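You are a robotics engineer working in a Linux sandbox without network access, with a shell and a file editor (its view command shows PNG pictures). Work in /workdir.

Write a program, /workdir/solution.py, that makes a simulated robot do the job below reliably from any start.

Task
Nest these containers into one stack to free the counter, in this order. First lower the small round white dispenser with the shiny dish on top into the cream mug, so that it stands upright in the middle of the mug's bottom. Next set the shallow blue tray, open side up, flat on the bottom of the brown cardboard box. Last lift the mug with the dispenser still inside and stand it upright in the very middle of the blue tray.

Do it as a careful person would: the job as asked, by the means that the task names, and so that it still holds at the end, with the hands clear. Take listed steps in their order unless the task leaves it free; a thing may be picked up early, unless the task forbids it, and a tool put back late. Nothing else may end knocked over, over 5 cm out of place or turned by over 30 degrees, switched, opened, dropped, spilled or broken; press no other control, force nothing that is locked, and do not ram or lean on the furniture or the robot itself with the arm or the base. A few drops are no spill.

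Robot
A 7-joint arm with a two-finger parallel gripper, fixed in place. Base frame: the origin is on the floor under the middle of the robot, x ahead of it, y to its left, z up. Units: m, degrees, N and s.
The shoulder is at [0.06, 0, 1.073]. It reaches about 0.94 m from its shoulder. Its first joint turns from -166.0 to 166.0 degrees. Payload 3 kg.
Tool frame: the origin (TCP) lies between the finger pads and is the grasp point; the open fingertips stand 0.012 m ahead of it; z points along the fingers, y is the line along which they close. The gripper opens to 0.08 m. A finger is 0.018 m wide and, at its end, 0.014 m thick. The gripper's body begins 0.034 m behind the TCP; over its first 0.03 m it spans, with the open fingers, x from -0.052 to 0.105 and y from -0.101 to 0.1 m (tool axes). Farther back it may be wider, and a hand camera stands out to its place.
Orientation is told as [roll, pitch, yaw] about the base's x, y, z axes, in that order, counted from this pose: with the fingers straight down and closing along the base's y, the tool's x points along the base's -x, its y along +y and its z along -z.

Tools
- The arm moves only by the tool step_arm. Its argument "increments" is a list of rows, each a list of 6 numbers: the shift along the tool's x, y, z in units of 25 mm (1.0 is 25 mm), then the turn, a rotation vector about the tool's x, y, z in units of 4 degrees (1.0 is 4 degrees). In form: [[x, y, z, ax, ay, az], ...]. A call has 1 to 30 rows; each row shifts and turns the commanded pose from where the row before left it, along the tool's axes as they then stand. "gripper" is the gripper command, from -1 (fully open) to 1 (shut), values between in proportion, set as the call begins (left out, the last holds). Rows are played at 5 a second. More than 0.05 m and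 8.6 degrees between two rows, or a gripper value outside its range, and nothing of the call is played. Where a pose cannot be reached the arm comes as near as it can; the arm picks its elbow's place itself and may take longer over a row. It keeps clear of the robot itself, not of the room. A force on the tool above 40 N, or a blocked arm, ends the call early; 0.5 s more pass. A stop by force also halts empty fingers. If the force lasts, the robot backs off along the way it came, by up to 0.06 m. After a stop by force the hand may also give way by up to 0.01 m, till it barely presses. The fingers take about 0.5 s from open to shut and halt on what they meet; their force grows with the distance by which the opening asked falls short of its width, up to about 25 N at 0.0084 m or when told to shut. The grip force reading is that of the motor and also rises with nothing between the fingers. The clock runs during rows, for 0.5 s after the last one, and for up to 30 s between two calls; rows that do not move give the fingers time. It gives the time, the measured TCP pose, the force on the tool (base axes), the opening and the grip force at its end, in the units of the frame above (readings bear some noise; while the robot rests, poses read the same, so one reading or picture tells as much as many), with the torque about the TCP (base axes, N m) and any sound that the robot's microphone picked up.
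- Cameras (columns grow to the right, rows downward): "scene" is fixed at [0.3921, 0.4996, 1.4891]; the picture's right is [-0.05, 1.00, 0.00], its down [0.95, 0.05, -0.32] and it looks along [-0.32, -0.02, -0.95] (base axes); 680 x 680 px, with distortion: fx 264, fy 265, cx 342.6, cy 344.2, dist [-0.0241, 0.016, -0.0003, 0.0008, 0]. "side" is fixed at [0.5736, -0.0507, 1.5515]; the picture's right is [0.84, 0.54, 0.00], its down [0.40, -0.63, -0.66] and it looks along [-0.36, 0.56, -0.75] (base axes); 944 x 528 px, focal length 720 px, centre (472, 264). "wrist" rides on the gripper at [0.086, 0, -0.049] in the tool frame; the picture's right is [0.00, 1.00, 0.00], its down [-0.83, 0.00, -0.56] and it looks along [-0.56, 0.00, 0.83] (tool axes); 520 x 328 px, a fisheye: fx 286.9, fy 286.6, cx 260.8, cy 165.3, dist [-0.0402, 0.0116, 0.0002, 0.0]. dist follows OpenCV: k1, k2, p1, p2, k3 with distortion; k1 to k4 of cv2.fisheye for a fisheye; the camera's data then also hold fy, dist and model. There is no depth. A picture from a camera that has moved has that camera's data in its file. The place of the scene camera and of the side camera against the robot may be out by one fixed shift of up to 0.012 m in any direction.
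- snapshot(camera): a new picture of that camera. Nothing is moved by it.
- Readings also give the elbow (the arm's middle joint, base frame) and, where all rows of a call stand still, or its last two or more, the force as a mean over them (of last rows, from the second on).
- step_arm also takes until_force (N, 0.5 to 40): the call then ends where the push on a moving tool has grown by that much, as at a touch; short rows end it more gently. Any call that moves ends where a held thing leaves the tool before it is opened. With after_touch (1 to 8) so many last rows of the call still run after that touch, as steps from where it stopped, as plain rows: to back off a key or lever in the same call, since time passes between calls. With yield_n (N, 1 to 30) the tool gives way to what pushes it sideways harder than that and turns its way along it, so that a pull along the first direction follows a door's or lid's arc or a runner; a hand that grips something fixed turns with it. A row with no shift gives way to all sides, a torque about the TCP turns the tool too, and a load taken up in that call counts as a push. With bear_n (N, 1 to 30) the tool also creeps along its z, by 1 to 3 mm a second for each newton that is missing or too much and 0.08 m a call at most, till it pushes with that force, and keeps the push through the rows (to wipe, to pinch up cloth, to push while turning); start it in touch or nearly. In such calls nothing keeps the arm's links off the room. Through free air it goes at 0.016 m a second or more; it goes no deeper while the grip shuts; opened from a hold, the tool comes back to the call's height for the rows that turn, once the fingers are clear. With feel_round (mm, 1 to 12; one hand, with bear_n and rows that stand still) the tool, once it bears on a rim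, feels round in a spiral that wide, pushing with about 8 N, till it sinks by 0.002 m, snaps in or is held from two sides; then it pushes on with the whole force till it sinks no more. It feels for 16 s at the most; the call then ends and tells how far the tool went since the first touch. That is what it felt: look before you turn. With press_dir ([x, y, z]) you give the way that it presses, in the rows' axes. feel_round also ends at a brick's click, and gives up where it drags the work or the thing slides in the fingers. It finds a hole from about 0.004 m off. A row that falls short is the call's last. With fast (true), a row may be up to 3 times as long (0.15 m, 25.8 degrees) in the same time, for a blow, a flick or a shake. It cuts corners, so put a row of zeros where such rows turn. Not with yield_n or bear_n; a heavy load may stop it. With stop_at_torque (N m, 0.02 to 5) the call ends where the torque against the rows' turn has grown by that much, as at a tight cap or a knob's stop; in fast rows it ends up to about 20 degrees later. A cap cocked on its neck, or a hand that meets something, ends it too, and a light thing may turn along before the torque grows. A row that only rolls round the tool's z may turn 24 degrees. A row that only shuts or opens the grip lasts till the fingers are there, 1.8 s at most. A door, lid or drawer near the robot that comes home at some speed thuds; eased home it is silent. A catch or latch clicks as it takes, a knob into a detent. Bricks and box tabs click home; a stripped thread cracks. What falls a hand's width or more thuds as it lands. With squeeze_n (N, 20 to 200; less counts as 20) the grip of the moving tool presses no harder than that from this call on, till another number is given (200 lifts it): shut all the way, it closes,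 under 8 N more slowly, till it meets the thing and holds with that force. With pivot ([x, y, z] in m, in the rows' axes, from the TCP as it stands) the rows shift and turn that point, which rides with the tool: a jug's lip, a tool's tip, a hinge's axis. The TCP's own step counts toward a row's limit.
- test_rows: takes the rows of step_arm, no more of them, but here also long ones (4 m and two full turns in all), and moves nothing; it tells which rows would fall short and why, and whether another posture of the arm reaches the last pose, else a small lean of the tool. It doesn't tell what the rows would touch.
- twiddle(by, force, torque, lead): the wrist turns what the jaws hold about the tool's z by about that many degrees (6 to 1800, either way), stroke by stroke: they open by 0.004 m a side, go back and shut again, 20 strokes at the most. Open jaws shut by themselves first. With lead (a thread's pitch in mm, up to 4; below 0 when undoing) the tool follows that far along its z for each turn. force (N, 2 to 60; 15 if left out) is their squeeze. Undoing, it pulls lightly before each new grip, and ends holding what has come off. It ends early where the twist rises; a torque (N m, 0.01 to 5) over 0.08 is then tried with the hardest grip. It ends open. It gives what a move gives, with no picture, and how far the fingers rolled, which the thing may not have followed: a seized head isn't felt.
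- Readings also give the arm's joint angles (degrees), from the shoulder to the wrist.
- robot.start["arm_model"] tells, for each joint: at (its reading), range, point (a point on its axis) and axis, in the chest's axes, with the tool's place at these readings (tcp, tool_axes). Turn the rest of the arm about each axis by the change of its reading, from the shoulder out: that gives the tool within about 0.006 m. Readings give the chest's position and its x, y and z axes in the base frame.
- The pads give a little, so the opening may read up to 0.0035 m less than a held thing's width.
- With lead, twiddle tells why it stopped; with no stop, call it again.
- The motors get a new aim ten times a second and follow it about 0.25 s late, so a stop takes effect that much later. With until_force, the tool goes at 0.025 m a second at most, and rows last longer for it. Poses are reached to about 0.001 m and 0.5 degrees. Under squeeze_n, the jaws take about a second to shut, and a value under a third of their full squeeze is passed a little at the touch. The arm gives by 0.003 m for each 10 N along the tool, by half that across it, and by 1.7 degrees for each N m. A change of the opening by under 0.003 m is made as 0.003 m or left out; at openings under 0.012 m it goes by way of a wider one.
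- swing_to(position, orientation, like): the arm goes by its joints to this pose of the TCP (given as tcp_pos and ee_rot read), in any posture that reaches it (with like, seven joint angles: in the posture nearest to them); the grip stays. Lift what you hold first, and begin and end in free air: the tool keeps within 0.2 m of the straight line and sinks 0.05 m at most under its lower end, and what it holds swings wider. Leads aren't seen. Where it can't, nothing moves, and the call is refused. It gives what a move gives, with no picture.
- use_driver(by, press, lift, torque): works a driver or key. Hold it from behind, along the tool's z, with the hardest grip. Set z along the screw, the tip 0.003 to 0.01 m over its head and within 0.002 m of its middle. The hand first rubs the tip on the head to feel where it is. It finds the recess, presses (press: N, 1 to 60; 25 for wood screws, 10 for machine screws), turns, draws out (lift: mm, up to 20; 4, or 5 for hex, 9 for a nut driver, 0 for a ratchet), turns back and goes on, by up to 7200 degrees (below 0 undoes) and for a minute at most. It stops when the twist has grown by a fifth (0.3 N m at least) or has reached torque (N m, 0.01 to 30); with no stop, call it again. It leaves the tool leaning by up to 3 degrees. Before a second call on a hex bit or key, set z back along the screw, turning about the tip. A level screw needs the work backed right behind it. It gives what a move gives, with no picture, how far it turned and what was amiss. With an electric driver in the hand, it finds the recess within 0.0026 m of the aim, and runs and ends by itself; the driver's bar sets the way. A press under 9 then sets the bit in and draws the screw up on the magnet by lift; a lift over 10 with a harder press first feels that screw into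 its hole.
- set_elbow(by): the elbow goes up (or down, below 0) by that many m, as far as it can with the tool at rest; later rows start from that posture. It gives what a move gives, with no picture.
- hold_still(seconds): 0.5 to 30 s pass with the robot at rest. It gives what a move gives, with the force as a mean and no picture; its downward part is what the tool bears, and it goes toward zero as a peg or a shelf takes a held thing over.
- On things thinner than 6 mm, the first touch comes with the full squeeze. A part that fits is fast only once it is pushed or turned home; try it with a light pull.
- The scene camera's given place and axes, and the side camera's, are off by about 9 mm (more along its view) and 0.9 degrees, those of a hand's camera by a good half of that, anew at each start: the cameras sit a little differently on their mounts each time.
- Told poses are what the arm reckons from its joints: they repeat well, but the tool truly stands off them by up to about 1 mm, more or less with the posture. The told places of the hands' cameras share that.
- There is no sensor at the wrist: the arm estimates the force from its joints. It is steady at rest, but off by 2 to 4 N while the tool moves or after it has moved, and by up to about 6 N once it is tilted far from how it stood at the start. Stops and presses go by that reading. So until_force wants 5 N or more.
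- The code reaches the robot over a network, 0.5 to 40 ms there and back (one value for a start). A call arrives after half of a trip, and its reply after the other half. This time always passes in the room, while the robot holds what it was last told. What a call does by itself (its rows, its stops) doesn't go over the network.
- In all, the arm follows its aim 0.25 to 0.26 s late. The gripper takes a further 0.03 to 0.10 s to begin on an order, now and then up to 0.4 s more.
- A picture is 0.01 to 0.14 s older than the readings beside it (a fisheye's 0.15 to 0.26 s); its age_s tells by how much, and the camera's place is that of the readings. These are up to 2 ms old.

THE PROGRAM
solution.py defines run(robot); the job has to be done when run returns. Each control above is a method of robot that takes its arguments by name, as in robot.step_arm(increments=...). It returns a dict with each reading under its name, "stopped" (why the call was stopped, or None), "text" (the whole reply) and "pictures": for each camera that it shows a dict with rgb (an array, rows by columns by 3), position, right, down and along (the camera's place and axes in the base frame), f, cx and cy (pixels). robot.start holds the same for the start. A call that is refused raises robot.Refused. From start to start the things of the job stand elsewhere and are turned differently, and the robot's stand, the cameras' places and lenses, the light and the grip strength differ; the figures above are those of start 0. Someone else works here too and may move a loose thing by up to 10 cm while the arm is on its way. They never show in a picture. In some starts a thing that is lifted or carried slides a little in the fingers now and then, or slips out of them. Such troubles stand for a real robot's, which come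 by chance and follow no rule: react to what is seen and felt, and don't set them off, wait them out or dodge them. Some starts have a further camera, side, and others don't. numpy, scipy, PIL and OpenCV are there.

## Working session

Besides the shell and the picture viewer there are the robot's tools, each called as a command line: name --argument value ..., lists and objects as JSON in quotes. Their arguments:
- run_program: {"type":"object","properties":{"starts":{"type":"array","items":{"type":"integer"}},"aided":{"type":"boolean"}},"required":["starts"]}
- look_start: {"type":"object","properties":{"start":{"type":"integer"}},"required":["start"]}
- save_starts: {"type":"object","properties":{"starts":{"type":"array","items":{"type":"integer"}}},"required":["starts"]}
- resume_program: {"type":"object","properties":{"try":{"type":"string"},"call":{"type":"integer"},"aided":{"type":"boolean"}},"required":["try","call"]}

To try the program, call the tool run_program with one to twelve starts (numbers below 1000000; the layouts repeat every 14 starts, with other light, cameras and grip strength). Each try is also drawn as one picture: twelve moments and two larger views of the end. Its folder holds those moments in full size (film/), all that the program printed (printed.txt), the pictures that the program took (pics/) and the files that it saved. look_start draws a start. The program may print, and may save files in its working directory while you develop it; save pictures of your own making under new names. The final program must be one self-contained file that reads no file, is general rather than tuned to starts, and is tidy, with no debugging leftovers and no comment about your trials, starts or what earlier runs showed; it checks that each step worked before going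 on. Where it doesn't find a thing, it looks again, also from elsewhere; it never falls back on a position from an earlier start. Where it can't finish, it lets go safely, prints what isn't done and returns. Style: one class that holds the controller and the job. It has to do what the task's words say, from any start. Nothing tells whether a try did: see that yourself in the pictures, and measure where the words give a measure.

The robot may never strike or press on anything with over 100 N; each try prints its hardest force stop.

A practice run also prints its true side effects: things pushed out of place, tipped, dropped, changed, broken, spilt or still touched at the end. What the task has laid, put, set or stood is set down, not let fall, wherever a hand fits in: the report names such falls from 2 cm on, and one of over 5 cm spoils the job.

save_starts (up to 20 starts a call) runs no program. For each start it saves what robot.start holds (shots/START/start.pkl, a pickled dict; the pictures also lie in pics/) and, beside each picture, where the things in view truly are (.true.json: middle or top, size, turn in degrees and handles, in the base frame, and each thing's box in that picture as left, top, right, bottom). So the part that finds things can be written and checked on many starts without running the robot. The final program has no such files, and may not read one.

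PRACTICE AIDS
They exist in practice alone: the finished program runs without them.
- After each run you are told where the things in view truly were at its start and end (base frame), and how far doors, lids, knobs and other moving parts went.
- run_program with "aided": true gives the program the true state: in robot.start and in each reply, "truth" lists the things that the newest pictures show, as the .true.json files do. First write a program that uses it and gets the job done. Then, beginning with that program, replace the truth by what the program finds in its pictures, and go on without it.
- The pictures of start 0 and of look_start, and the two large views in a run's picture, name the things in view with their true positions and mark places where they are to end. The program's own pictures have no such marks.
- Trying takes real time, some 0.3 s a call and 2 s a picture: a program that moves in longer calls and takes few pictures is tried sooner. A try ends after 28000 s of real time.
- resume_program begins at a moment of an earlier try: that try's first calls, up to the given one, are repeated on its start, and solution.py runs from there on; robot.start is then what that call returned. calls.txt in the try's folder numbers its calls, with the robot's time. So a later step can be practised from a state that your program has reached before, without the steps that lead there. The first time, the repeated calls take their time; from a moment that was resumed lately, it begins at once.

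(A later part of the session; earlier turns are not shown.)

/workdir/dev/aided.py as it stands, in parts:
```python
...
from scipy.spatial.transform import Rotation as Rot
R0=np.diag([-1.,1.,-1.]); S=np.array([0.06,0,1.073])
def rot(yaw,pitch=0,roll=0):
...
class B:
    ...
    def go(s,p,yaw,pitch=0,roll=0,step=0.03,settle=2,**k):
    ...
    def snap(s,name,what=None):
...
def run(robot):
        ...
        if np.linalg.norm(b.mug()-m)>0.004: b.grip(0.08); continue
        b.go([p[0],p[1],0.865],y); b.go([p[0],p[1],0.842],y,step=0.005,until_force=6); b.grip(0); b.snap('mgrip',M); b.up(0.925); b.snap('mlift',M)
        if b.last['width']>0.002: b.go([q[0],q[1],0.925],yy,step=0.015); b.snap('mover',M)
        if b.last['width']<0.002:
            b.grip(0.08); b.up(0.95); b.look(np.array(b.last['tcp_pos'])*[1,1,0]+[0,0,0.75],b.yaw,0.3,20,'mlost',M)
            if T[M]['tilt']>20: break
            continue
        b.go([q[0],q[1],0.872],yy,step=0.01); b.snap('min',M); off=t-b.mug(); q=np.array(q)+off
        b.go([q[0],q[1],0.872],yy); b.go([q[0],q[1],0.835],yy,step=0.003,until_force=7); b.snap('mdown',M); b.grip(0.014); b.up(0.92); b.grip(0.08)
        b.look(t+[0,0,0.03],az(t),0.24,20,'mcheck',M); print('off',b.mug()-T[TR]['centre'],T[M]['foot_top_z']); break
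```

```bash
cd /workdir; head -22 runs/005_start2/printed.txt | cut -c1-200; python3 - <<'EOF'
s=open('dev/aided.py').read()
s=s.replace("R0=np.diag","_f=open('log.txt','w')\ndef print(*a): _f.write(' '.join(map(str,a))+'\\n'); _f.flush()\nR0=np.diag",1)
s=s.replace("b.go([q[0],q[1],0.872],yy); b.go([q[0],q[1],0.835],yy,step=0.003,until_force=7); b.snap('mdown',M);",
"""b.go([q[0],q[1],0.872],yy)
        for z in np.arange(0.864,0.842,-0.002):
            r=b.go([q[0],q[1],z],yy,settle=0); print('   z',r['tcp_pos'][2],r['contact_force'],r['torque'])
            if r['contact_force'][2]>6: break
        b.snap('mdown',M);""")
open('dev/aided.py','w').write(s)
EOF
cp dev/aided.py solution.py
```

```text
{'alcohol dispenser': [0.373, 0.465, 0.784], 'mug': [0.386, 0.25, 0.797], 'parts tray': [0.455, 0.746, 0.759], 'box for repaired phones': [0.568, 0.56, 0.752]}
mug t 9.5 True [0.386, 0.25, 0.797] 5.0 tilt 0 in hand [-73.   2. 162.] w 0.08 Fz -0.4
disp t 13.8 True [0.373, 0.465, 0.784] -70.0 tilt 0 in hand [-38.   0. 133.] w 0.08 Fz -0.7
dhover t 15.5 True [0.373, 0.465, 0.784] -70.0 tilt 0 in hand [ -0.   0. 105.] w 0.08 Fz -0.7
  grip 0.0 18.5 [0.3731, 0.465, 0.8231]
dgrip t 19.4 True [0.415, 0.517, 0.784] -61.0 tilt 0 in hand [-53. -40.  39.] w 0.0 Fz 0.5
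dlift t 21.9 True [0.415, 0.517, 0.784] -61.0 tilt 0 in hand [-54. -39. 150.] w 0.0 Fz -0.3
dlost t 25.9 True [0.415, 0.517, 0.784] -61.0 tilt 0 in hand [-121.  -40.  149.] w 0.0798 Fz 0.7
dhover t 27.6 True [0.415, 0.517, 0.784] -61.0 tilt 0 in hand [ -1.  -1. 106.] w 0.0798 Fz -0.3
  grip 0.0466 23.0 [0.4149, 0.5168, 0.8233]
dgrip t 31.8 True [0.415, 0.517, 0.785] -61.0 tilt 0 in hand [-0. -0. 38.] w 0.0466 Fz 0.6
dlift t 34.4 True [0.415, 0.517, 0.897] -61.0 tilt 0 in hand [-1. -0. 39.] w 0.0466 Fz -1.1
dover t 39.6 True [0.367, 0.25, 0.895] -61.0 tilt 0 in hand [-1. -0. 39.] w 0.0466 Fz -0.2
din t 43.0 True [0.367, 0.248, 0.827] -60.0 tilt 0 in hand [-0.  0. 38.] w 0.0466 Fz 0.2
  go [0.3671 0.2483 0.853 ] [80.  0.  0.] err [-0.1 -0.   4.3] F [0.4, -1.3, 0.4] w 0.0466 stopped in row 7: the force on the tool changed by as much as was asked; the commanded pos [28.0, 0.5, 10.9, 
dcheck t 50.2 True [0.368, 0.25, 0.791] -60.0 tilt 0 in hand [-48.  -0. 159.] w 0.0798 Fz -0.2
tray t 56.1 True [0.455, 0.746, 0.759] -93.0 tilt 0 in hand [-94.   1. 153.] w 0.0798 Fz -0.6
  tray grasp (np.float64(6.2952898837640205), array([0.43220127, 0.69312072, 0.77      ]), np.float64(-3.0), 0, 0)
thover t 60.2 True [0.455, 0.746, 0.759] -93.0 tilt 0 in hand [-20.  55. 111.] w 0.0195 Fz 0.2
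  grip 0.0013 22.9 [0.432, 0.6928, 0.7702]
tgrip t 64.5 True [0.455, 0.746, 0.759] -93.0 tilt 0 in hand [-21.  54.  11.] w 0.0013 Fz -1.3
tlift t 66.6 True [0.455, 0.745, 0.849] -93.0 tilt 0 in hand [-20.  54.  12.] w 0.0013 Fz -1.3
```

run_program --starts '[6,7,8,9,10,11,12,13]' --aided true

```text
start 6: the program ran to its end; ended at 146 s after 127 calls; force stops 0; side effects: none; picture: runs/006_start6/film.png
truly, at the start (base frame, m): alcohol dispenser middle [0.327, 0.416, 0.784], turned 108.0 degrees; mug middle [0.321, 0.318, 0.797], turned -180.0 degrees; parts tray middle [0.309, 0.602, 0.76], turned 71.0 degrees; box for repaired phones top [0.57, 0.5, 0.752], turned 0.0 degrees; notebook middle [0.64, 0.31, 0.756], turned 85.0 degrees; box for repaired phones middle [0.57, 0.5, 0.78], turned 0.0 degrees
truly, at the end (base frame, m): alcohol dispenser middle [0.567, 0.502, 0.796], turned 106.0 degrees; mug middle [0.552, 0.503, 0.802], turned 175.0 degrees; parts tray middle [0.571, 0.501, 0.762], turned 0.0 degrees; box for repaired phones top [0.57, 0.501, 0.752], turned 0.0 degrees; box for repaired phones middle [0.57, 0.501, 0.78], turned 0.0 degrees; pliers middle [0.629, 0.662, 0.758], turned -15.0 degrees; notebook middle [0.64, 0.31, 0.756], turned 85.0 degrees; insulating tape middle [0.51, 0.8, 0.759], turned 0.0 degrees; marker pen middle [0.55, 0.89, 0.759], turned 0.0 degrees
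truly, parts that move: orange cupboard door turns from 0 (shut) to 100 (open) degrees: 0 at the start, 0 to 0 on the way, 0 at the end

start 7: the program ran to its end; ended at 118 s after 98 calls; force stops 0; side effects: none; picture: runs/006_start7/film.png
truly, at the start (base frame, m): alcohol dispenser middle [0.392, 0.347, 0.784], turned -131.0 degrees; mug middle [0.386, 0.222, 0.797], turned -30.0 degrees; parts tray middle [0.314, 0.6, 0.76], turned 74.0 degrees; box for repaired phones top [0.521, 0.529, 0.752], turned -179.0 degrees; notebook middle [0.6, 0.32, 0.756], turned 85.0 degrees
truly, at the end (base frame, m): alcohol dispenser middle [0.523, 0.53, 0.797], turned -119.0 degrees; mug middle [0.54, 0.524, 0.803], turned -17.0 degrees; parts tray middle [0.522, 0.53, 0.762], turned 2.0 degrees; box for repaired phones top [0.521, 0.53, 0.752], turned -179.0 degrees; box for repaired phones middle [0.521, 0.53, 0.78], turned -179.0 degrees; pliers middle [0.589, 0.672, 0.758], turned -15.0 degrees; notebook middle [0.6, 0.32, 0.756], turned 85.0 degrees; insulating tape middle [0.47, 0.81, 0.759], turned 0.0 degrees; cotton bud pot middle [0.73, 0.82, 0.797], turned 0.0 degrees; marker pen middle [0.51, 0.9, 0.759], turned 0.0 degrees
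truly, parts that move: orange cupboard door turns from 0 (shut) to 100 (open) degrees: 0 at the start, 0 to 0 on the way, 0 at the end

start 8: the program ran to its end; ended at 106 s after 87 calls; force stops 0; side effects: none; picture: runs/006_start8/film.png
truly, at the start (base frame, m): alcohol dispenser middle [0.316, 0.393, 0.784], turned -36.0 degrees; mug middle [0.327, 0.218, 0.797], turned -121.0 degrees; parts tray middle [0.344, 0.587, 0.759], turned 13.0 degrees; box for repaired phones top [0.57, 0.407, 0.752], turned 0.0 degrees
truly, at the end (base frame, m): alcohol dispenser middle [0.572, 0.41, 0.796], turned -75.0 degrees; mug middle [0.553, 0.402, 0.802], turned -159.0 degrees; parts tray middle [0.571, 0.409, 0.762], turned 0.0 degrees; box for repaired phones top [0.57, 0.407, 0.752], turned 0.0 degrees; box for repaired phones middle [0.57, 0.407, 0.78], turned 0.0 degrees; pliers middle [0.629, 0.569, 0.758], turned -15.0 degrees; notebook middle [0.64, 0.217, 0.756], turned 85.0 degrees; insulating tape middle [0.51, 0.707, 0.759], turned 0.0 degrees; cotton bud pot middle [0.73, 0.77, 0.797], turned 0.0 degrees; marker pen middle [0.55, 0.797, 0.759], turned 0.0 degrees
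truly, parts that move: orange cupboard door turns from 0 (shut) to 100 (open) degrees: 0 at the start, 0 to 0 on the way, 0 at the end

start 9: the program ran to its end; ended at 118 s after 99 calls; force stops 0; side effects: none; picture: runs/006_start9/film.png
truly, at the start (base frame, m): alcohol dispenser middle [0.363, 0.472, 0.784], turned -34.0 degrees; mug middle [0.352, 0.296, 0.797], turned 158.0 degrees; parts tray middle [0.382, 0.572, 0.759], turned -4.0 degrees; box for repaired phones top [0.57, 0.455, 0.752], turned 0.0 degrees
truly, at the end (base frame, m): alcohol dispenser middle [0.57, 0.457, 0.796], turned -34.0 degrees; mug middle [0.552, 0.462, 0.802], turned 160.0 degrees; parts tray middle [0.57, 0.456, 0.762], turned 0.0 degrees; box for repaired phones top [0.57, 0.455, 0.752], turned 0.0 degrees; box for repaired phones middle [0.57, 0.455, 0.78], turned 0.0 degrees; pliers middle [0.629, 0.617, 0.758], turned -15.0 degrees; notebook middle [0.64, 0.265, 0.756], turned 85.0 degrees; insulating tape middle [0.51, 0.755, 0.759], turned 0.0 degrees; cotton bud pot middle [0.73, 0.82, 0.797], turned 0.0 degrees; marker pen middle [0.55, 0.845, 0.759], turned 0.0 degrees
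truly, parts that move: orange cupboard door turns from 0 (shut) to 100 (open) degrees: 0 at the start, 0 to 0 on the way, 0 at the end

start 10: the program ran to its end; ended at 172 s after 132 calls; force stops 0; side effects: none; picture: runs/006_start10/film.png
truly, at the start (base frame, m): alcohol dispenser middle [0.361, 0.512, 0.784], turned -60.0 degrees; mug middle [0.362, 0.388, 0.797], turned -132.0 degrees; parts tray middle [0.376, 0.831, 0.76], turned -22.0 degrees; box for repaired phones top [0.548, 0.51, 0.752], turned 0.0 degrees
truly, at the end (base frame, m): alcohol dispenser middle [0.551, 0.512, 0.796], turned -88.0 degrees; mug middle [0.53, 0.504, 0.802], turned -159.0 degrees; parts tray middle [0.548, 0.51, 0.762], turned 1.0 degrees; box for repaired phones top [0.548, 0.51, 0.752], turned 0.0 degrees; box for repaired phones middle [0.548, 0.51, 0.78], turned 0.0 degrees; pliers middle [0.607, 0.672, 0.758], turned -15.0 degrees; notebook middle [0.618, 0.32, 0.756], turned 85.0 degrees; insulating tape middle [0.488, 0.81, 0.759], turned 0.0 degrees; cotton bud pot middle [0.78, 0.82, 0.797], turned 0.0 degrees; marker pen middle [0.528, 0.9, 0.759], turned 0.0 degrees
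truly, parts that move: orange cupboard door turns from 0 (shut) to 100 (open) degrees: 0 at the start, 0 to 0 on the way, 0 at the end

start 11: the program ran to its end; ended at 136 s after 105 calls; force stops 0; side effects: none; picture: runs/006_start11/film.png
truly, at the start (base frame, m): alcohol dispenser middle [0.601, 0.003, 0.784], turned 119.0 degrees; mug middle [0.51, -0.073, 0.797], turned -56.0 degrees; parts tray middle [0.835, 0.345, 0.759], turned -113.0 degrees; box for repaired phones top [0.79, -0.016, 0.752], turned -45.0 degrees; notebook middle [0.705, -0.2, 0.756], turned 40.0 degrees
truly, at the end (base frame, m): alcohol dispenser middle [0.791, -0.016, 0.796], turned 130.0 degrees; mug middle [0.803, -0.03, 0.802], turned -47.0 degrees; parts tray middle [0.791, -0.017, 0.762], turned 136.0 degrees; box for repaired phones top [0.79, -0.016, 0.752], turned -45.0 degrees; box for repaired phones middle [0.79, -0.016, 0.78], turned -45.0 degrees; pliers middle [0.946, 0.057, 0.758], turned -60.0 degrees; notebook middle [0.705, -0.2, 0.756], turned 40.0 degrees; insulating tape middle [0.959, 0.239, 0.759], turned -45.0 degrees; cotton bud pot middle [1.096, 0.064, 0.797], turned -45.0 degrees

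start 12: the program ran to its end; ended at 108 s after 86 calls; force stops 0; side effects: none; picture: runs/006_start12/film.png
truly, at the start (base frame, m): alcohol dispenser middle [0.447, 0.439, 0.784], turned -11.0 degrees; mug middle [0.388, 0.302, 0.797], turned -63.0 degrees; parts tray middle [0.42, 0.556, 0.759], turned -7.0 degrees; box for repaired phones top [0.656, 0.56, 0.752], turned 0.0 degrees; box for repaired phones middle [0.656, 0.56, 0.78], turned 0.0 degrees
truly, at the end (base frame, m): alcohol dispenser middle [0.658, 0.56, 0.796], turned 30.0 degrees; mug middle [0.676, 0.554, 0.802], turned -19.0 degrees; parts tray middle [0.659, 0.56, 0.762], turned 0.0 degrees; box for repaired phones top [0.657, 0.56, 0.752], turned 0.0 degrees; box for repaired phones middle [0.657, 0.56, 0.78], turned 0.0 degrees; notebook middle [0.726, 0.37, 0.756], turned 85.0 degrees; pliers middle [0.715, 0.722, 0.758], turned -15.0 degrees; insulating tape middle [0.596, 0.86, 0.759], turned 0.0 degrees
truly, parts that move: orange cupboard door turns from 0 (shut) to 100 (open) degrees: 0 at the start, 0 to 0 on the way, 0 at the end

start 13: the program ran to its end; ended at 109 s after 89 calls; force stops 0; side effects: none; picture: runs/006_start13/film.png
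truly, at the start (base frame, m): alcohol dispenser middle [0.623, 0.101, 0.784], turned 44.0 degrees; mug middle [0.403, -0.063, 0.797], turned 154.0 degrees; parts tray middle [0.749, 0.285, 0.76], turned -162.0 degrees; box for repaired phones top [0.736, -0.015, 0.752], turned -45.0 degrees
truly, at the end (base frame, m): alcohol dispenser middle [0.734, -0.015, 0.796], turned 45.0 degrees; mug middle [0.717, -0.006, 0.802], turned 154.0 degrees; parts tray middle [0.734, -0.015, 0.762], turned 135.0 degrees; box for repaired phones top [0.736, -0.015, 0.752], turned -45.0 degrees; box for repaired phones middle [0.736, -0.015, 0.78], turned -45.0 degrees; pliers middle [0.893, 0.058, 0.758], turned -60.0 degrees; notebook middle [0.651, -0.199, 0.756], turned 40.0 degrees; insulating tape middle [0.906, 0.24, 0.759], turned -45.0 degrees; cotton bud pot middle [1.096, 0.064, 0.797], turned -45.0 degrees; marker pen middle [0.998, 0.275, 0.759], turned -45.0 degrees
```

```bash
cd /workdir; for s in 6 7 9 10 11; do echo == $s; grep -v '^   z' runs/006_start$s/log.txt | grep -v "^{" | grep -v 'stopped in row.*changed by as much' | grep -v 'tray grasp' | sed 's/in hand//; s/True//; s/  */ /g' | cut -c1-150 | awk -v s=$s '{print}' | grep -v '^mug t\|^disp t\|check\|^off'; done | head -150; grep '^   z' runs/006_start8/log.txt runs/006_start12/log.txt -h
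```

```text
== 6
dhover t 15.5 [0.327, 0.416, 0.784] 108.0 tilt 0 [ 1. -0. 106.] w 0.0799 Fz 1.3
 grip 0.0467 24.3 [0.3274, 0.4161, 0.8239]
dgrip t 20.1 [0.328, 0.416, 0.784] 108.0 tilt 0 [ 0. -0. 40.] w 0.0467 Fz 2.1
 go [0.3274 0.4161 0.935 ] [98. 0. -0.] err [ 0.8 -0.4 1. ] F [0.2, -0.1, 0.5] w 0.0 stopped in row 9: the held thing left the tool; the commanded pos
dlift t 22.2 [0.313, 0.41, 0.784] 126.0 tilt 0 [ 4. 17. 152.] w 0.0 Fz 0.5
dlost t 26.1 [0.313, 0.41, 0.784] 126.0 tilt 0 [-67. 16. 168.] w 0.0799 Fz -0.1
dhover t 27.9 [0.313, 0.41, 0.784] 126.0 tilt 0 [ -0. 0. 106.] w 0.0799 Fz 1.5
 grip 0.0467 23.9 [0.3137, 0.4104, 0.8231]
dgrip t 32.4 [0.314, 0.411, 0.785] 125.0 tilt 0 [-0. -0. 38.] w 0.0467 Fz 1.0
dlift t 35.0 [0.313, 0.411, 0.897] 125.0 tilt 0 [-0. -0. 38.] w 0.0467 Fz -1.2
dover t 37.4 [0.34, 0.318, 0.897] 126.0 tilt 0 [ 0. 0. 38.] w 0.0467 Fz -1.1
din t 41.1 [0.341, 0.317, 0.826] 125.0 tilt 0 [ 1. 0. 38.] w 0.0467 Fz -1.1
tray t 52.6 [0.309, 0.602, 0.76] 71.0 tilt 1 [-55. 0. 157.] w 0.0797 Fz 0.8
thover t 55.6 [0.309, 0.602, 0.76] 71.0 tilt 1 [ 1. -40. 110.] w 0.02 Fz 0.6
 grip 0.0014 23.8 [0.2722, 0.6145, 0.7698]
tgrip t 60.2 [0.309, 0.602, 0.76] 71.0 tilt 0 [ -0. -39. 10.] w 0.0014 Fz 1.6
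tlift t 62.6 [0.309, 0.602, 0.845] 71.0 tilt 0 [ -0. -39. 16.] w 0.0014 Fz -0.2
 go [0.57 0.539 0.86 ] [-0. 0. 0.] err [-244.6 62.5 0. ] F [-1.0, -1.8, 1.3] w 0.0 stopped in row 4: the held thing left the tool; the commanded pose 
tover t 63.9 [0.342, 0.588, 0.76] 60.0 tilt 0 [ 3. -22. 100.] w 0.0 Fz 1.3
tray t 68.4 [0.342, 0.588, 0.76] 60.0 tilt 0 [-55. -0. 158.] w 0.0799 Fz 1.2
thover t 71.1 [0.342, 0.588, 0.76] 60.0 tilt 0 [ 0. -39. 110.] w 0.0205 Fz 2.2
 grip 0.0014 23.8 [0.3075, 0.6073, 0.7698]
tgrip t 75.8 [0.341, 0.588, 0.76] 60.0 tilt 0 [ -0. -39. 10.] w 0.0014 Fz 2.4
tlift t 78.2 [0.342, 0.588, 0.85] 60.0 tilt 0 [ -0. -39. 11.] w 0.0014 Fz 0.2
tover t 83.7 [0.57, 0.501, 0.848] 0.0 tilt 1 [ -0. -39. 11.] w 0.0014 Fz 0.6
tin t 86.1 [0.571, 0.5, 0.78] 0.0 tilt 0 [ -1. -39. 10.] w 0.0014 Fz -0.3
mug2 t 100.3 [0.321, 0.318, 0.797] -180.0 tilt 0 [-36. 13. 165.] w 0.0799 Fz 1.8
mhover t 103.0 [0.321, 0.318, 0.797] -180.0 tilt 0 [ 14. 50. 104.] w 0.0178 Fz 2.1
 grip 0.0051 24.2 [0.3665, 0.2922, 0.8415]
mgrip t 106.9 [0.322, 0.318, 0.797] 179.0 tilt 0 [13. 49. 45.] w 0.0051 Fz 3.4
 go [0.3665 0.2922 0.925 ] [45. 0. 0.] err [ 0.4 -0.2 -15.1] F [-1.7, -0.7, 1.1] w 0.0 stopped in row 5: the held thing left the tool; the commanded p
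mlift t 108.3 [0.334, 0.304, 0.797] 179.0 tilt 0 [ 15. 31. 113.] w 0.0 Fz 1.1
mlost t 112.6 [0.334, 0.304, 0.797] 179.0 tilt 0 [-52. 33. 161.] w 0.0799 Fz -0.4
mug2 t 113.8 [0.334, 0.304, 0.797] 179.0 tilt 0 [-36. 13. 165.] w 0.0799 Fz 0.9
mhover t 116.5 [0.334, 0.304, 0.797] 179.0 tilt 0 [ 13. 51. 104.] w 0.0184 Fz 1.1
 grip 0.0054 24.0 [0.3783, 0.2777, 0.8423]
mgrip t 120.4 [0.335, 0.304, 0.798] 179.0 tilt 0 [13. 49. 45.] w 0.0054 Fz 2.6
mlift t 122.6 [0.335, 0.303, 0.879] 178.0 tilt 1 [13. 48. 46.] w 0.0054 Fz -3.8
mover t 128.1 [0.555, 0.5, 0.878] 175.0 tilt 2 [12. 49. 47.] w 0.0046 Fz -4.4
min t 130.3 [0.554, 0.5, 0.824] 175.0 tilt 2 [12. 49. 48.] w 0.0046 Fz -2.1
 go [0.5952 0.4755 0.846 ] [45. 0. 0.] err [ 0.6 -0.6 2.6] F [2.1, -2.9, 7.2] w 0.0046 None [31.6, 45.3, 12.3, 85.7, -10.9, 49.8, 2.5] 139.1 None
mdown t 139.1 [0.552, 0.503, 0.802] 175.0 tilt 0 [12. 50. 47.] w 0.0046 Fz 7.2
 go [0.5954 0.4753 0.92 ] [45. -0. 0.] err [-1.2 1.2 -5. ] F [-0.2, -1.2, 0.7] w 0.0146 None [31.5, 39.6, 13.0, 84.9, -10.0, 56.4, 2.3] 142.9 None
== 7
dhover t 15.4 [0.392, 0.347, 0.784] -131.0 tilt 0 [ 1. 0. 106.] w 0.08 Fz 0.1
 grip 0.0473 27.7 [0.3918, 0.3472, 0.8237]
dgrip t 20.1 [0.392, 0.347, 0.784] -131.0 tilt 0 [ 0. -0. 40.] w 0.0473 Fz 3.0
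dlift t 22.7 [0.392, 0.347, 0.895] -131.0 tilt 0 [-0. -1. 39.] w 0.0473 Fz -1.6
dover t 25.2 [0.37, 0.231, 0.896] -132.0 tilt 0 [ 1. -0. 39.] w 0.0473 Fz -1.5
din t 28.6 [0.369, 0.232, 0.826] -131.0 tilt 0 [-0. -0. 39.] w 0.0473 Fz -0.8
tray t 40.9 [0.314, 0.6, 0.76] 74.0 tilt 1 [-56. -0. 158.] w 0.08 Fz 0.6
thover t 43.5 [0.314, 0.6, 0.76] 74.0 tilt 1 [ 1. -39. 111.] w 0.0196 Fz 0.2
 grip 0.0 22.3 [0.2761, 0.6111, 0.7703]
tgrip t 47.9 [0.372, 0.677, 0.759] 74.0 tilt 0 [-90. -74. 11.] w 0.0 Fz 0.5
tlift t 50.0 [0.372, 0.677, 0.759] 74.0 tilt 0 [-91. -74. 100.] w 0.0 Fz -0.4
tray t 54.6 [0.372, 0.677, 0.759] 74.0 tilt 0 [-56. -1. 157.] w 0.08 Fz 0.2
thover t 57.5 [0.372, 0.677, 0.759] 74.0 tilt 0 [ 0. -38. 111.] w 0.0205 Fz 0.3
 grip 0.0012 27.6 [0.3343, 0.6877, 0.7692]
tgrip t 62.1 [0.372, 0.677, 0.759] 74.0 tilt 0 [ -0. -39. 10.] w 0.0012 Fz 0.9
tlift t 64.4 [0.371, 0.677, 0.851] 74.0 tilt 0 [ 0. -39. 10.] w 0.0012 Fz -0.6
tover t 68.8 [0.521, 0.53, 0.849] 1.0 tilt 0 [ -0. -38. 10.] w 0.0012 Fz 0.2
tin t 71.2 [0.521, 0.529, 0.779] 1.0 tilt 1 [ 0. -38. 11.] w 0.0012 Fz 1.0
mug2 t 86.0 [0.386, 0.222, 0.797] -30.0 tilt 0 [-54. -18. 158.] w 0.0798 Fz 0.6
mhover t 88.8 [0.386, 0.222, 0.797] -30.0 tilt 0 [ -5. -55. 104.] w 0.0184 Fz 0.2
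 grip 0.005 28.0 [0.3439, 0.2578, 0.8421]
mgrip t 92.6 [0.386, 0.224, 0.798] -28.0 tilt 0 [ -6. -53. 44.] w 0.005 Fz 2.9
mlift t 94.7 [0.386, 0.225, 0.878] -28.0 tilt 2 [ -7. -53. 46.] w 0.005 Fz -3.8
mover t 100.6 [0.539, 0.525, 0.881] -17.0 tilt 1 [ -6. -53. 45.] w 0.005 Fz -4.5
min t 102.7 [0.539, 0.526, 0.827] -17.0 tilt 1 [ -6. -53. 46.] w 0.005 Fz -3.3
 go [0.4925 0.5491 0.846 ] [56. 0. 0.] err [ 0.1 -0. 2.3] F [-1.0, 2.9, 6.7] w 0.005 None [35.1, 43.7, 20.0, 90.6, -18.3, 48.5, 6.1] 111.2 None
mdown t 111.2 [0.54, 0.524, 0.803] -17.0 tilt 1 [ -5. -53. 45.] w 0.005 Fz 6.7
 go [0.4929 0.5488 0.92 ] [56. -0. 0.] err [ 0. -0.6 -4.5] F [0.1, -0.1, 0.3] w 0.014 None [33.8, 37.9, 21.9, 89.8, -15.7, 55.4, 4.4] 115.3 None
== 9
dhover t 15.6 [0.363, 0.472, 0.784] -34.0 tilt 0 [ -0. 0. 106.] w 0.0801 Fz 0.3
 go [0.363 0.472 0.823] [92. 0. 0.] err [0.6 0.3 7.1] F [-1.1, -4.2, 16.8] w 0.0801 None [39.5, 26.1, 17.0, 124.1, -12.2, 31.9, -26.8] 18.5 None
 grip 0.0 32.4 [0.3639, 0.4739, 0.831]
dgrip t 19.6 [0.344, 0.481, 0.784] -31.0 tilt 0 [-7. 20. 47.] w 0.0 Fz 17.0
 go [0.3639 0.4739 0.935 ] [92. -0. -0.] err [-1.2 -1.6 -7.6] F [0.2, 0.6, -0.3] w 0.0 None [37.1, 14.1, 20.4, 124.3, -6.8, 42.5, -29.7] 22.0 None
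dlift t 22.0 [0.343, 0.479, 0.784] -31.0 tilt 0 [ -7. 19. 143.] w 0.0 Fz -0.3
dlost t 26.1 [0.343, 0.479, 0.784] -31.0 tilt 0 [-78. 20. 164.] w 0.0801 Fz 0.2
dhover t 27.8 [0.343, 0.479, 0.784] -31.0 tilt 0 [ -1. -1. 106.] w 0.0801 Fz 0.4
 grip 0.0466 41.8 [0.3428, 0.4792, 0.8231]
dgrip t 32.4 [0.342, 0.48, 0.785] -31.0 tilt 0 [-1. 1. 38.] w 0.0466 Fz -0.4
dlift t 35.0 [0.342, 0.48, 0.896] -31.0 tilt 0 [-1. 1. 39.] w 0.0466 Fz -1.1
dover t 38.6 [0.369, 0.29, 0.897] -34.0 tilt 1 [-0. -0. 39.] w 0.0462 Fz -1.7
din t 42.3 [0.37, 0.289, 0.826] -34.0 tilt 1 [-1. 0. 39.] w 0.0462 Fz -1.3
tray t 53.9 [0.382, 0.572, 0.759] -4.0 tilt 0 [-55. -0. 157.] w 0.0801 Fz 0.3
thover t 58.1 [0.382, 0.572, 0.759] -4.0 tilt 0 [ 0. 38. 111.] w 0.0199 Fz 0.3
 grip 0.001 42.0 [0.3791, 0.5334, 0.7694]
tgrip t 62.7 [0.382, 0.572, 0.759] -4.0 tilt 0 [-0. 39. 10.] w 0.001 Fz 0.2
tlift t 65.1 [0.382, 0.572, 0.85] -4.0 tilt 0 [-0. 39. 10.] w 0.001 Fz -0.7
tover t 69.6 [0.57, 0.455, 0.849] 0.0 tilt 0 [-0. 40. 11.] w 0.001 Fz -0.4
tin t 72.0 [0.57, 0.456, 0.779] 0.0 tilt 0 [-0. 39. 11.] w 0.001 Fz 0.7
mug2 t 86.0 [0.352, 0.296, 0.797] 158.0 tilt 0 [-40. 17. 163.] w 0.0799 Fz 0.0
mhover t 88.8 [0.352, 0.296, 0.797] 158.0 tilt 0 [ 11. 53. 104.] w 0.0179 Fz 0.5
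 grip 0.0058 42.0 [0.3922, 0.2597, 0.8422]
mgrip t 92.6 [0.352, 0.296, 0.797] 158.0 tilt 0 [ 9. 53. 46.] w 0.0058 Fz 0.4
mlift t 94.8 [0.353, 0.295, 0.879] 158.0 tilt 1 [ 9. 52. 46.] w 0.0058 Fz -5.9
mover t 99.9 [0.554, 0.462, 0.879] 160.0 tilt 1 [ 9. 52. 46.] w 0.0058 Fz -3.9
min t 102.1 [0.554, 0.462, 0.826] 160.0 tilt 1 [ 9. 52. 46.] w 0.0058 Fz -4.8
 go [0.5919 0.4282 0.844 ] [40. 0. 0.] err [ 1.2 -0.7 2.8] F [1.3, -2.5, 8.9] w 0.0058 None [27.9, 40.2, 12.4, 95.0, -10.4, 46.0, 4.5] 111.7 None
mdown t 111.7 [0.552, 0.462, 0.802] 160.0 tilt 0 [ 9. 52. 45.] w 0.0058 Fz 8.9
 go [0.5927 0.4275 0.92 ] [40. 0. 1.] err [-1.8 1.9 -5.8] F [0.1, 0.3, -1.3] w 0.0138 None [28.0, 33.8, 13.0, 94.8, -9.6, 52.5, 4.6] 115.5 None
== 10
dhover t 15.7 [0.361, 0.512, 0.784] -60.0 tilt 0 [ -1. 0. 106.] w 0.0799 Fz -1.8
 grip 0.047 23.2 [0.3611, 0.5116, 0.8227]
dgrip t 20.2 [0.361, 0.512, 0.784] -60.0 tilt 0 [-0. 0. 39.] w 0.047 Fz 0.5
dlift t 22.7 [0.361, 0.512, 0.897] -60.0 tilt 0 [-0. 0. 38.] w 0.047 Fz -3.2
dover t 25.3 [0.375, 0.402, 0.896] -60.0 tilt 1 [ 0. -0. 39.] w 0.047 Fz -2.1
din t 28.9 [0.375, 0.403, 0.827] -60.0 tilt 0 [-0. -0. 38.] w 0.047 Fz -0.7
tray t 41.0 [0.376, 0.831, 0.76] -22.0 tilt 1 [-139. 0. 150.] w 0.0799 Fz -0.7
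 go [0.4186 0.7922 0.87 ] [248. 30. 0.] err [-36.3 -93.7 17.2] F [-1.8, -0.3, -0.7] w 0.0196 None [69.5, 45.8, -0.9, 82.0, -37.0, 43.0, -72.4] 46.8 No
thover t 46.8 [0.376, 0.831, 0.76] -22.0 tilt 1 [ -96. -103. 118.] w 0.0196 Fz -0.7
 go [0.4186 0.7922 0.77 ] [248. 30. 0.] err [ 0.7 1.4 12.3] F [-1.6, -0.9, 16.4] w 0.0196 None [52.2, 81.2, 27.9, 44.4, -39.4, 29.6, -168.5] 52.1 None
 grip 0.0 17.8 [0.4211, 0.7935, 0.7825]
tgrip t 53.0 [0.367, 0.806, 0.76] -27.0 tilt 1 [-19. -55. 15.] w 0.0 Fz 17.6
 go [0.4211 0.7935 0.86 ] [248. 31. 0.] err [ -1.4 -0.4 -12.7] F [-0.9, 1.5, -2.3] w 0.0 None [49.3, 71.6, 29.3, 53.4, -39.2, 31.9, -167.0] 55.2 None
tlift t 55.2 [0.364, 0.805, 0.76] -27.0 tilt 1 [-52. -56. 71.] w 0.0 Fz -2.3
 go [0.3302 0.7155 0.9219] [69. 5. 0.] err [50.6 38.2 -1.7] F [0.1, -0.3, -1.8] w 0.0799 None [69.5, 73.5, 6.8, 24.4, -25.5, 79.9, -93.1] 62.2 None
tray t 62.2 [0.364, 0.805, 0.76] -27.0 tilt 1 [-77. -45. 144.] w 0.0799 Fz -1.8
thover t 66.5 [0.364, 0.805, 0.76] -27.0 tilt 1 [-18. 54. 110.] w 0.02 Fz -1.1
 grip 0.0015 22.9 [0.3066, 0.8115, 0.7698]
tgrip t 71.1 [0.363, 0.805, 0.76] -27.0 tilt 0 [15. 53. 16.] w 0.0015 Fz -0.1
tlift t 73.4 [0.364, 0.804, 0.85] -27.0 tilt 0 [15. 54. 16.] w 0.0015 Fz -1.4
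tray t 90.0 [0.363, 0.685, 0.76] -27.0 tilt 1 [-54. -0. 158.] w 0.0795 Fz -3.0
thover t 94.5 [0.363, 0.685, 0.76] -27.0 tilt 1 [ 0. -40. 109.] w 0.0204 Fz 0.0
 grip 0.0015 23.1 [0.3455, 0.6507, 0.7698]
tgrip t 99.1 [0.363, 0.685, 0.76] -27.0 tilt 1 [ -0. -39. 10.] w 0.0015 Fz 0.2
 go [0.3455 0.6507 0.86 ] [153. 0. 0.] err [ 0. -0.5 0.5] F [-1.1, -0.5, -2.4] w 0.0 stopped in row 8: the held thing left the tool; the commanded pos
tlift t 100.9 [0.341, 0.663, 0.76] -19.0 tilt 0 [-10. -9. 100.] w 0.0 Fz -2.4
tray t 107.3 [0.341, 0.663, 0.76] -19.0 tilt 1 [-54. -0. 157.] w 0.0799 Fz -1.2
thover t 112.0 [0.341, 0.663, 0.76] -19.0 tilt 1 [ -0. 39. 110.] w 0.0196 Fz 0.5
 grip 0.0015 22.4 [0.3283, 0.6259, 0.7698]
tgrip t 116.6 [0.341, 0.663, 0.76] -19.0 tilt 1 [ 0. 39. 10.] w 0.0015 Fz 1.6
tlift t 118.9 [0.341, 0.663, 0.851] -19.0 tilt 1 [ 0. 39. 10.] w 0.0015 Fz -1.7
tover t 124.0 [0.548, 0.51, 0.848] 0.0 tilt 1 [ 0. 39. 12.] w 0.0015 Fz -2.7
tin t 126.5 [0.548, 0.51, 0.778] 0.0 tilt 1 [-0. 39. 13.] w 0.0015 Fz -0.7
mug2 t 139.9 [0.362, 0.388, 0.797] -132.0 tilt 0 [-31. 1. 168.] w 0.0799 Fz -3.0
mhover t 142.8 [0.362, 0.388, 0.797] -132.0 tilt 0 [ 19. -32. 103.] w 0.0178 Fz -0.9
 grip 0.0059 23.4 [0.3419, 0.4187, 0.8423]
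mgrip t 146.6 [0.363, 0.388, 0.798] -131.0 tilt 0 [ 18. -32. 45.] w 0.0059 Fz -0.5
mlift t 148.7 [0.362, 0.389, 0.879] -130.0 tilt 2 [ 17. -32. 45.] w 0.0059 Fz -6.6
mover t 153.2 [0.531, 0.504, 0.88] -158.0 tilt 1 [ 18. -31. 45.] w 0.0059 Fz -4.9
min t 155.3 [0.53, 0.504, 0.827] -159.0 tilt 1 [ 18. -31. 46.] w 0.0059 Fz -4.2
 go [0.527 0.5395 0.844 ] [35. 0. 0.] err [-0.8 0.9 2.7] F [-3.9, -2.4, 5.2] w 0.0059 None [56.4, 45.0, -8.8, 85.8, 7.6, 50.0, 10.0] 164.4 None
 go [0.527 0.5395 0.842 ] [35. 0. 0.] err [-0.7 1.1 4.4] F [-6.2, -2.9, 13.3] w 0.0059 None [56.0, 44.9, -8.5, 86.1, 8.1, 49.3, 9.6] 165.2 None
mdown t 165.2 [0.531, 0.504, 0.802] -159.0 tilt 0 [ 17. -33. 44.] w 0.0059 Fz 13.3
 go [0.5267 0.5401 0.92 ] [35. 0. -1.] err [ 2.8 -3.2 -10. ] F [-1.1, -0.1, -1.2] w 0.0141 None [55.3, 39.1, -8.4, 85.9, 7.3, 55.3, 9.7] 169.5 None
== 11
   z 0.8635 [-0.2, 1.1, -4.6] [-0.17, 0.1, 0.02]
   z 0.8623 [0.4, 0.2, -4.7] [-0.09, 0.19, 0.04]
   z 0.8598 [1.1, 0.0, -3.9] [-0.11, 0.24, 0.1]
   z 0.8585 [0.7, -0.3, -4.4] [0.0, 0.19, 0.11]
   z 0.8564 [0.2, -0.3, -4.0] [-0.06, 0.12, 0.05]
   z 0.8533 [-0.5, -0.3, -4.1] [-0.11, 0.01, 0.06]
   z 0.8521 [0.3, -0.3, -3.8] [0.03, 0.12, 0.01]
   z 0.8512 [0.9, 0.8, -2.3] [-0.14, 0.19, -0.05]
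   z 0.8497 [-0.7, 0.4, 3.4] [-0.21, 0.05, -0.07]
   z 0.8491 [-1.2, 2.9, 7.3] [-0.29, -0.09, -0.02]
   z 0.8636 [-0.8, -1.4, -3.6] [-0.01, 0.12, -0.02]
   z 0.8633 [1.2, 0.1, -2.9] [-0.13, 0.33, -0.09]
   z 0.8599 [-1.1, -0.8, -4.2] [-0.02, 0.03, -0.07]
   z 0.8573 [-0.1, -1.7, -2.4] [0.05, 0.15, -0.05]
   z 0.8552 [-0.1, -1.7, -3.5] [0.06, 0.14, 0.02]
   z 0.8547 [0.8, 0.0, -3.0] [-0.11, 0.25, 0.0]
   z 0.8519 [-0.7, -0.8, -3.5] [0.08, 0.13, -0.01]
   z 0.8502 [-1.6, 1.5, -4.3] [-0.14, 0.04, 0.03]
   z 0.8488 [0.5, -0.7, -2.5] [0.11, 0.3, 0.03]
   z 0.8475 [-0.2, -2.5, 2.0] [0.18, 0.06, -0.03]
   z 0.8471 [-2.9, -3.7, 7.2] [0.13, -0.05, -0.13]
```

```bash
cd /workdir; cat > dev/mont.py <<'EOF'
import sys,glob,pickle,cv2,numpy as np
def mont(ims,cols,out,scale=1):
    ims=[cv2.resize(i,None,fx=scale,fy=scale,interpolation=cv2.INTER_CUBIC if scale>1 else cv2.INTER_AREA) if scale!=1 else i for i in ims]
    while len(ims)%cols: ims.append(np.zeros_like(ims[0]))
    cv2.imwrite(out,np.vstack([np.hstack(ims[i:i+cols]) for i in range(0,len(ims),cols)]))
if __name__=='__main__':
    ims=[]
    for f in sorted(glob.glob(sys.argv[1])):
        im=pickle.load(open(f,'rb'))['rgb'][:,:,::-1].copy(); cv2.putText(im,f.split('/')[-1][:-4],(3,14),0,0.5,(0,255,255),1); ims.append(im)
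    mont(ims,int(sys.argv[2]),'viz/m.png',float(sys.argv[3]))
EOF
python3 dev/mont.py 'runs/006_start8/v*.pkl' 4 0.85
```

```text
(no output)
```

View /workdir/viz/m.png

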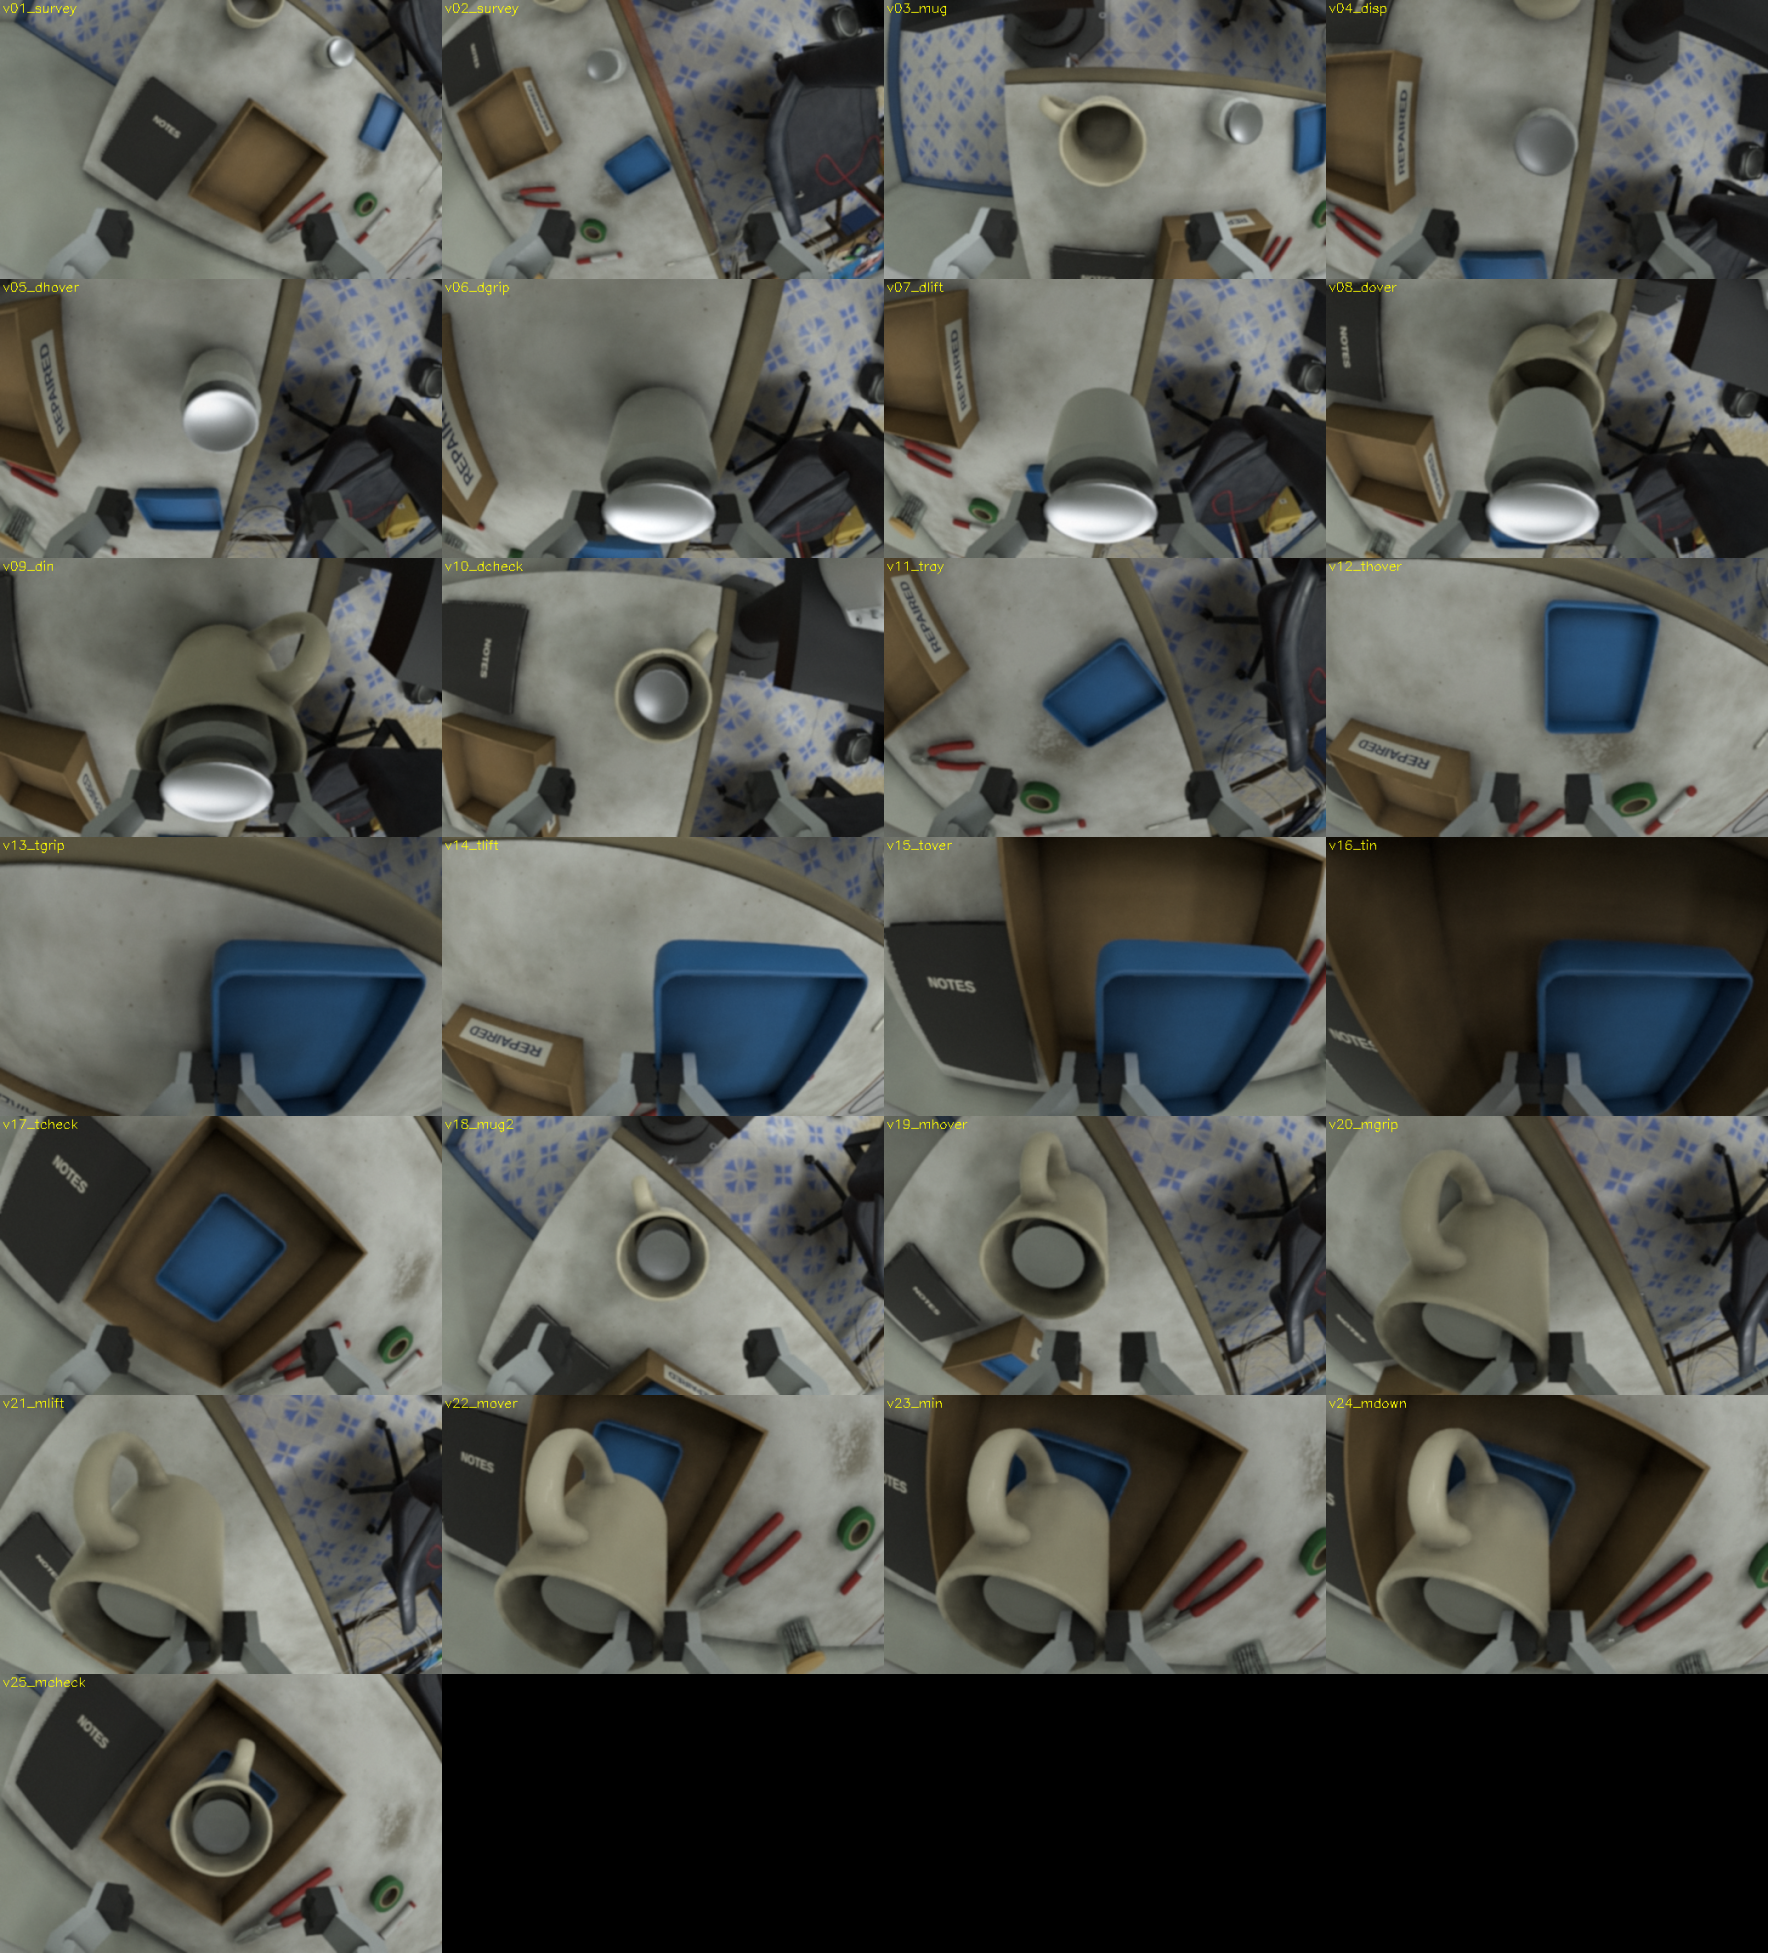

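```bash
cd /workdir; python3 - <<'EOF'
import pickle,cv2,numpy as np,glob
L=lambda f: pickle.load(open(f,'rb'))['rgb'][:,:,::-1]
a=L('runs/002_start2/d0.pkl')[240:328,70:190]
b=L(glob.glob('runs/005_start2/*thover.pkl')[0])[240:328,200:320]
c=L('runs/002_start2/d2.pkl')[170:258,200:320]
d=L('runs/002_start2/t1.pkl')[90:178,205:325]
Z=lambda i: cv2.resize(i,None,fx=6,fy=6,interpolation=cv2.INTER_NEAREST)
cv2.imwrite('viz/m.png',np.vstack([np.hstack([Z(a),Z(b)]),np.hstack([Z(c),Z(d)])]))
EOF
```

```text
(no output)
```

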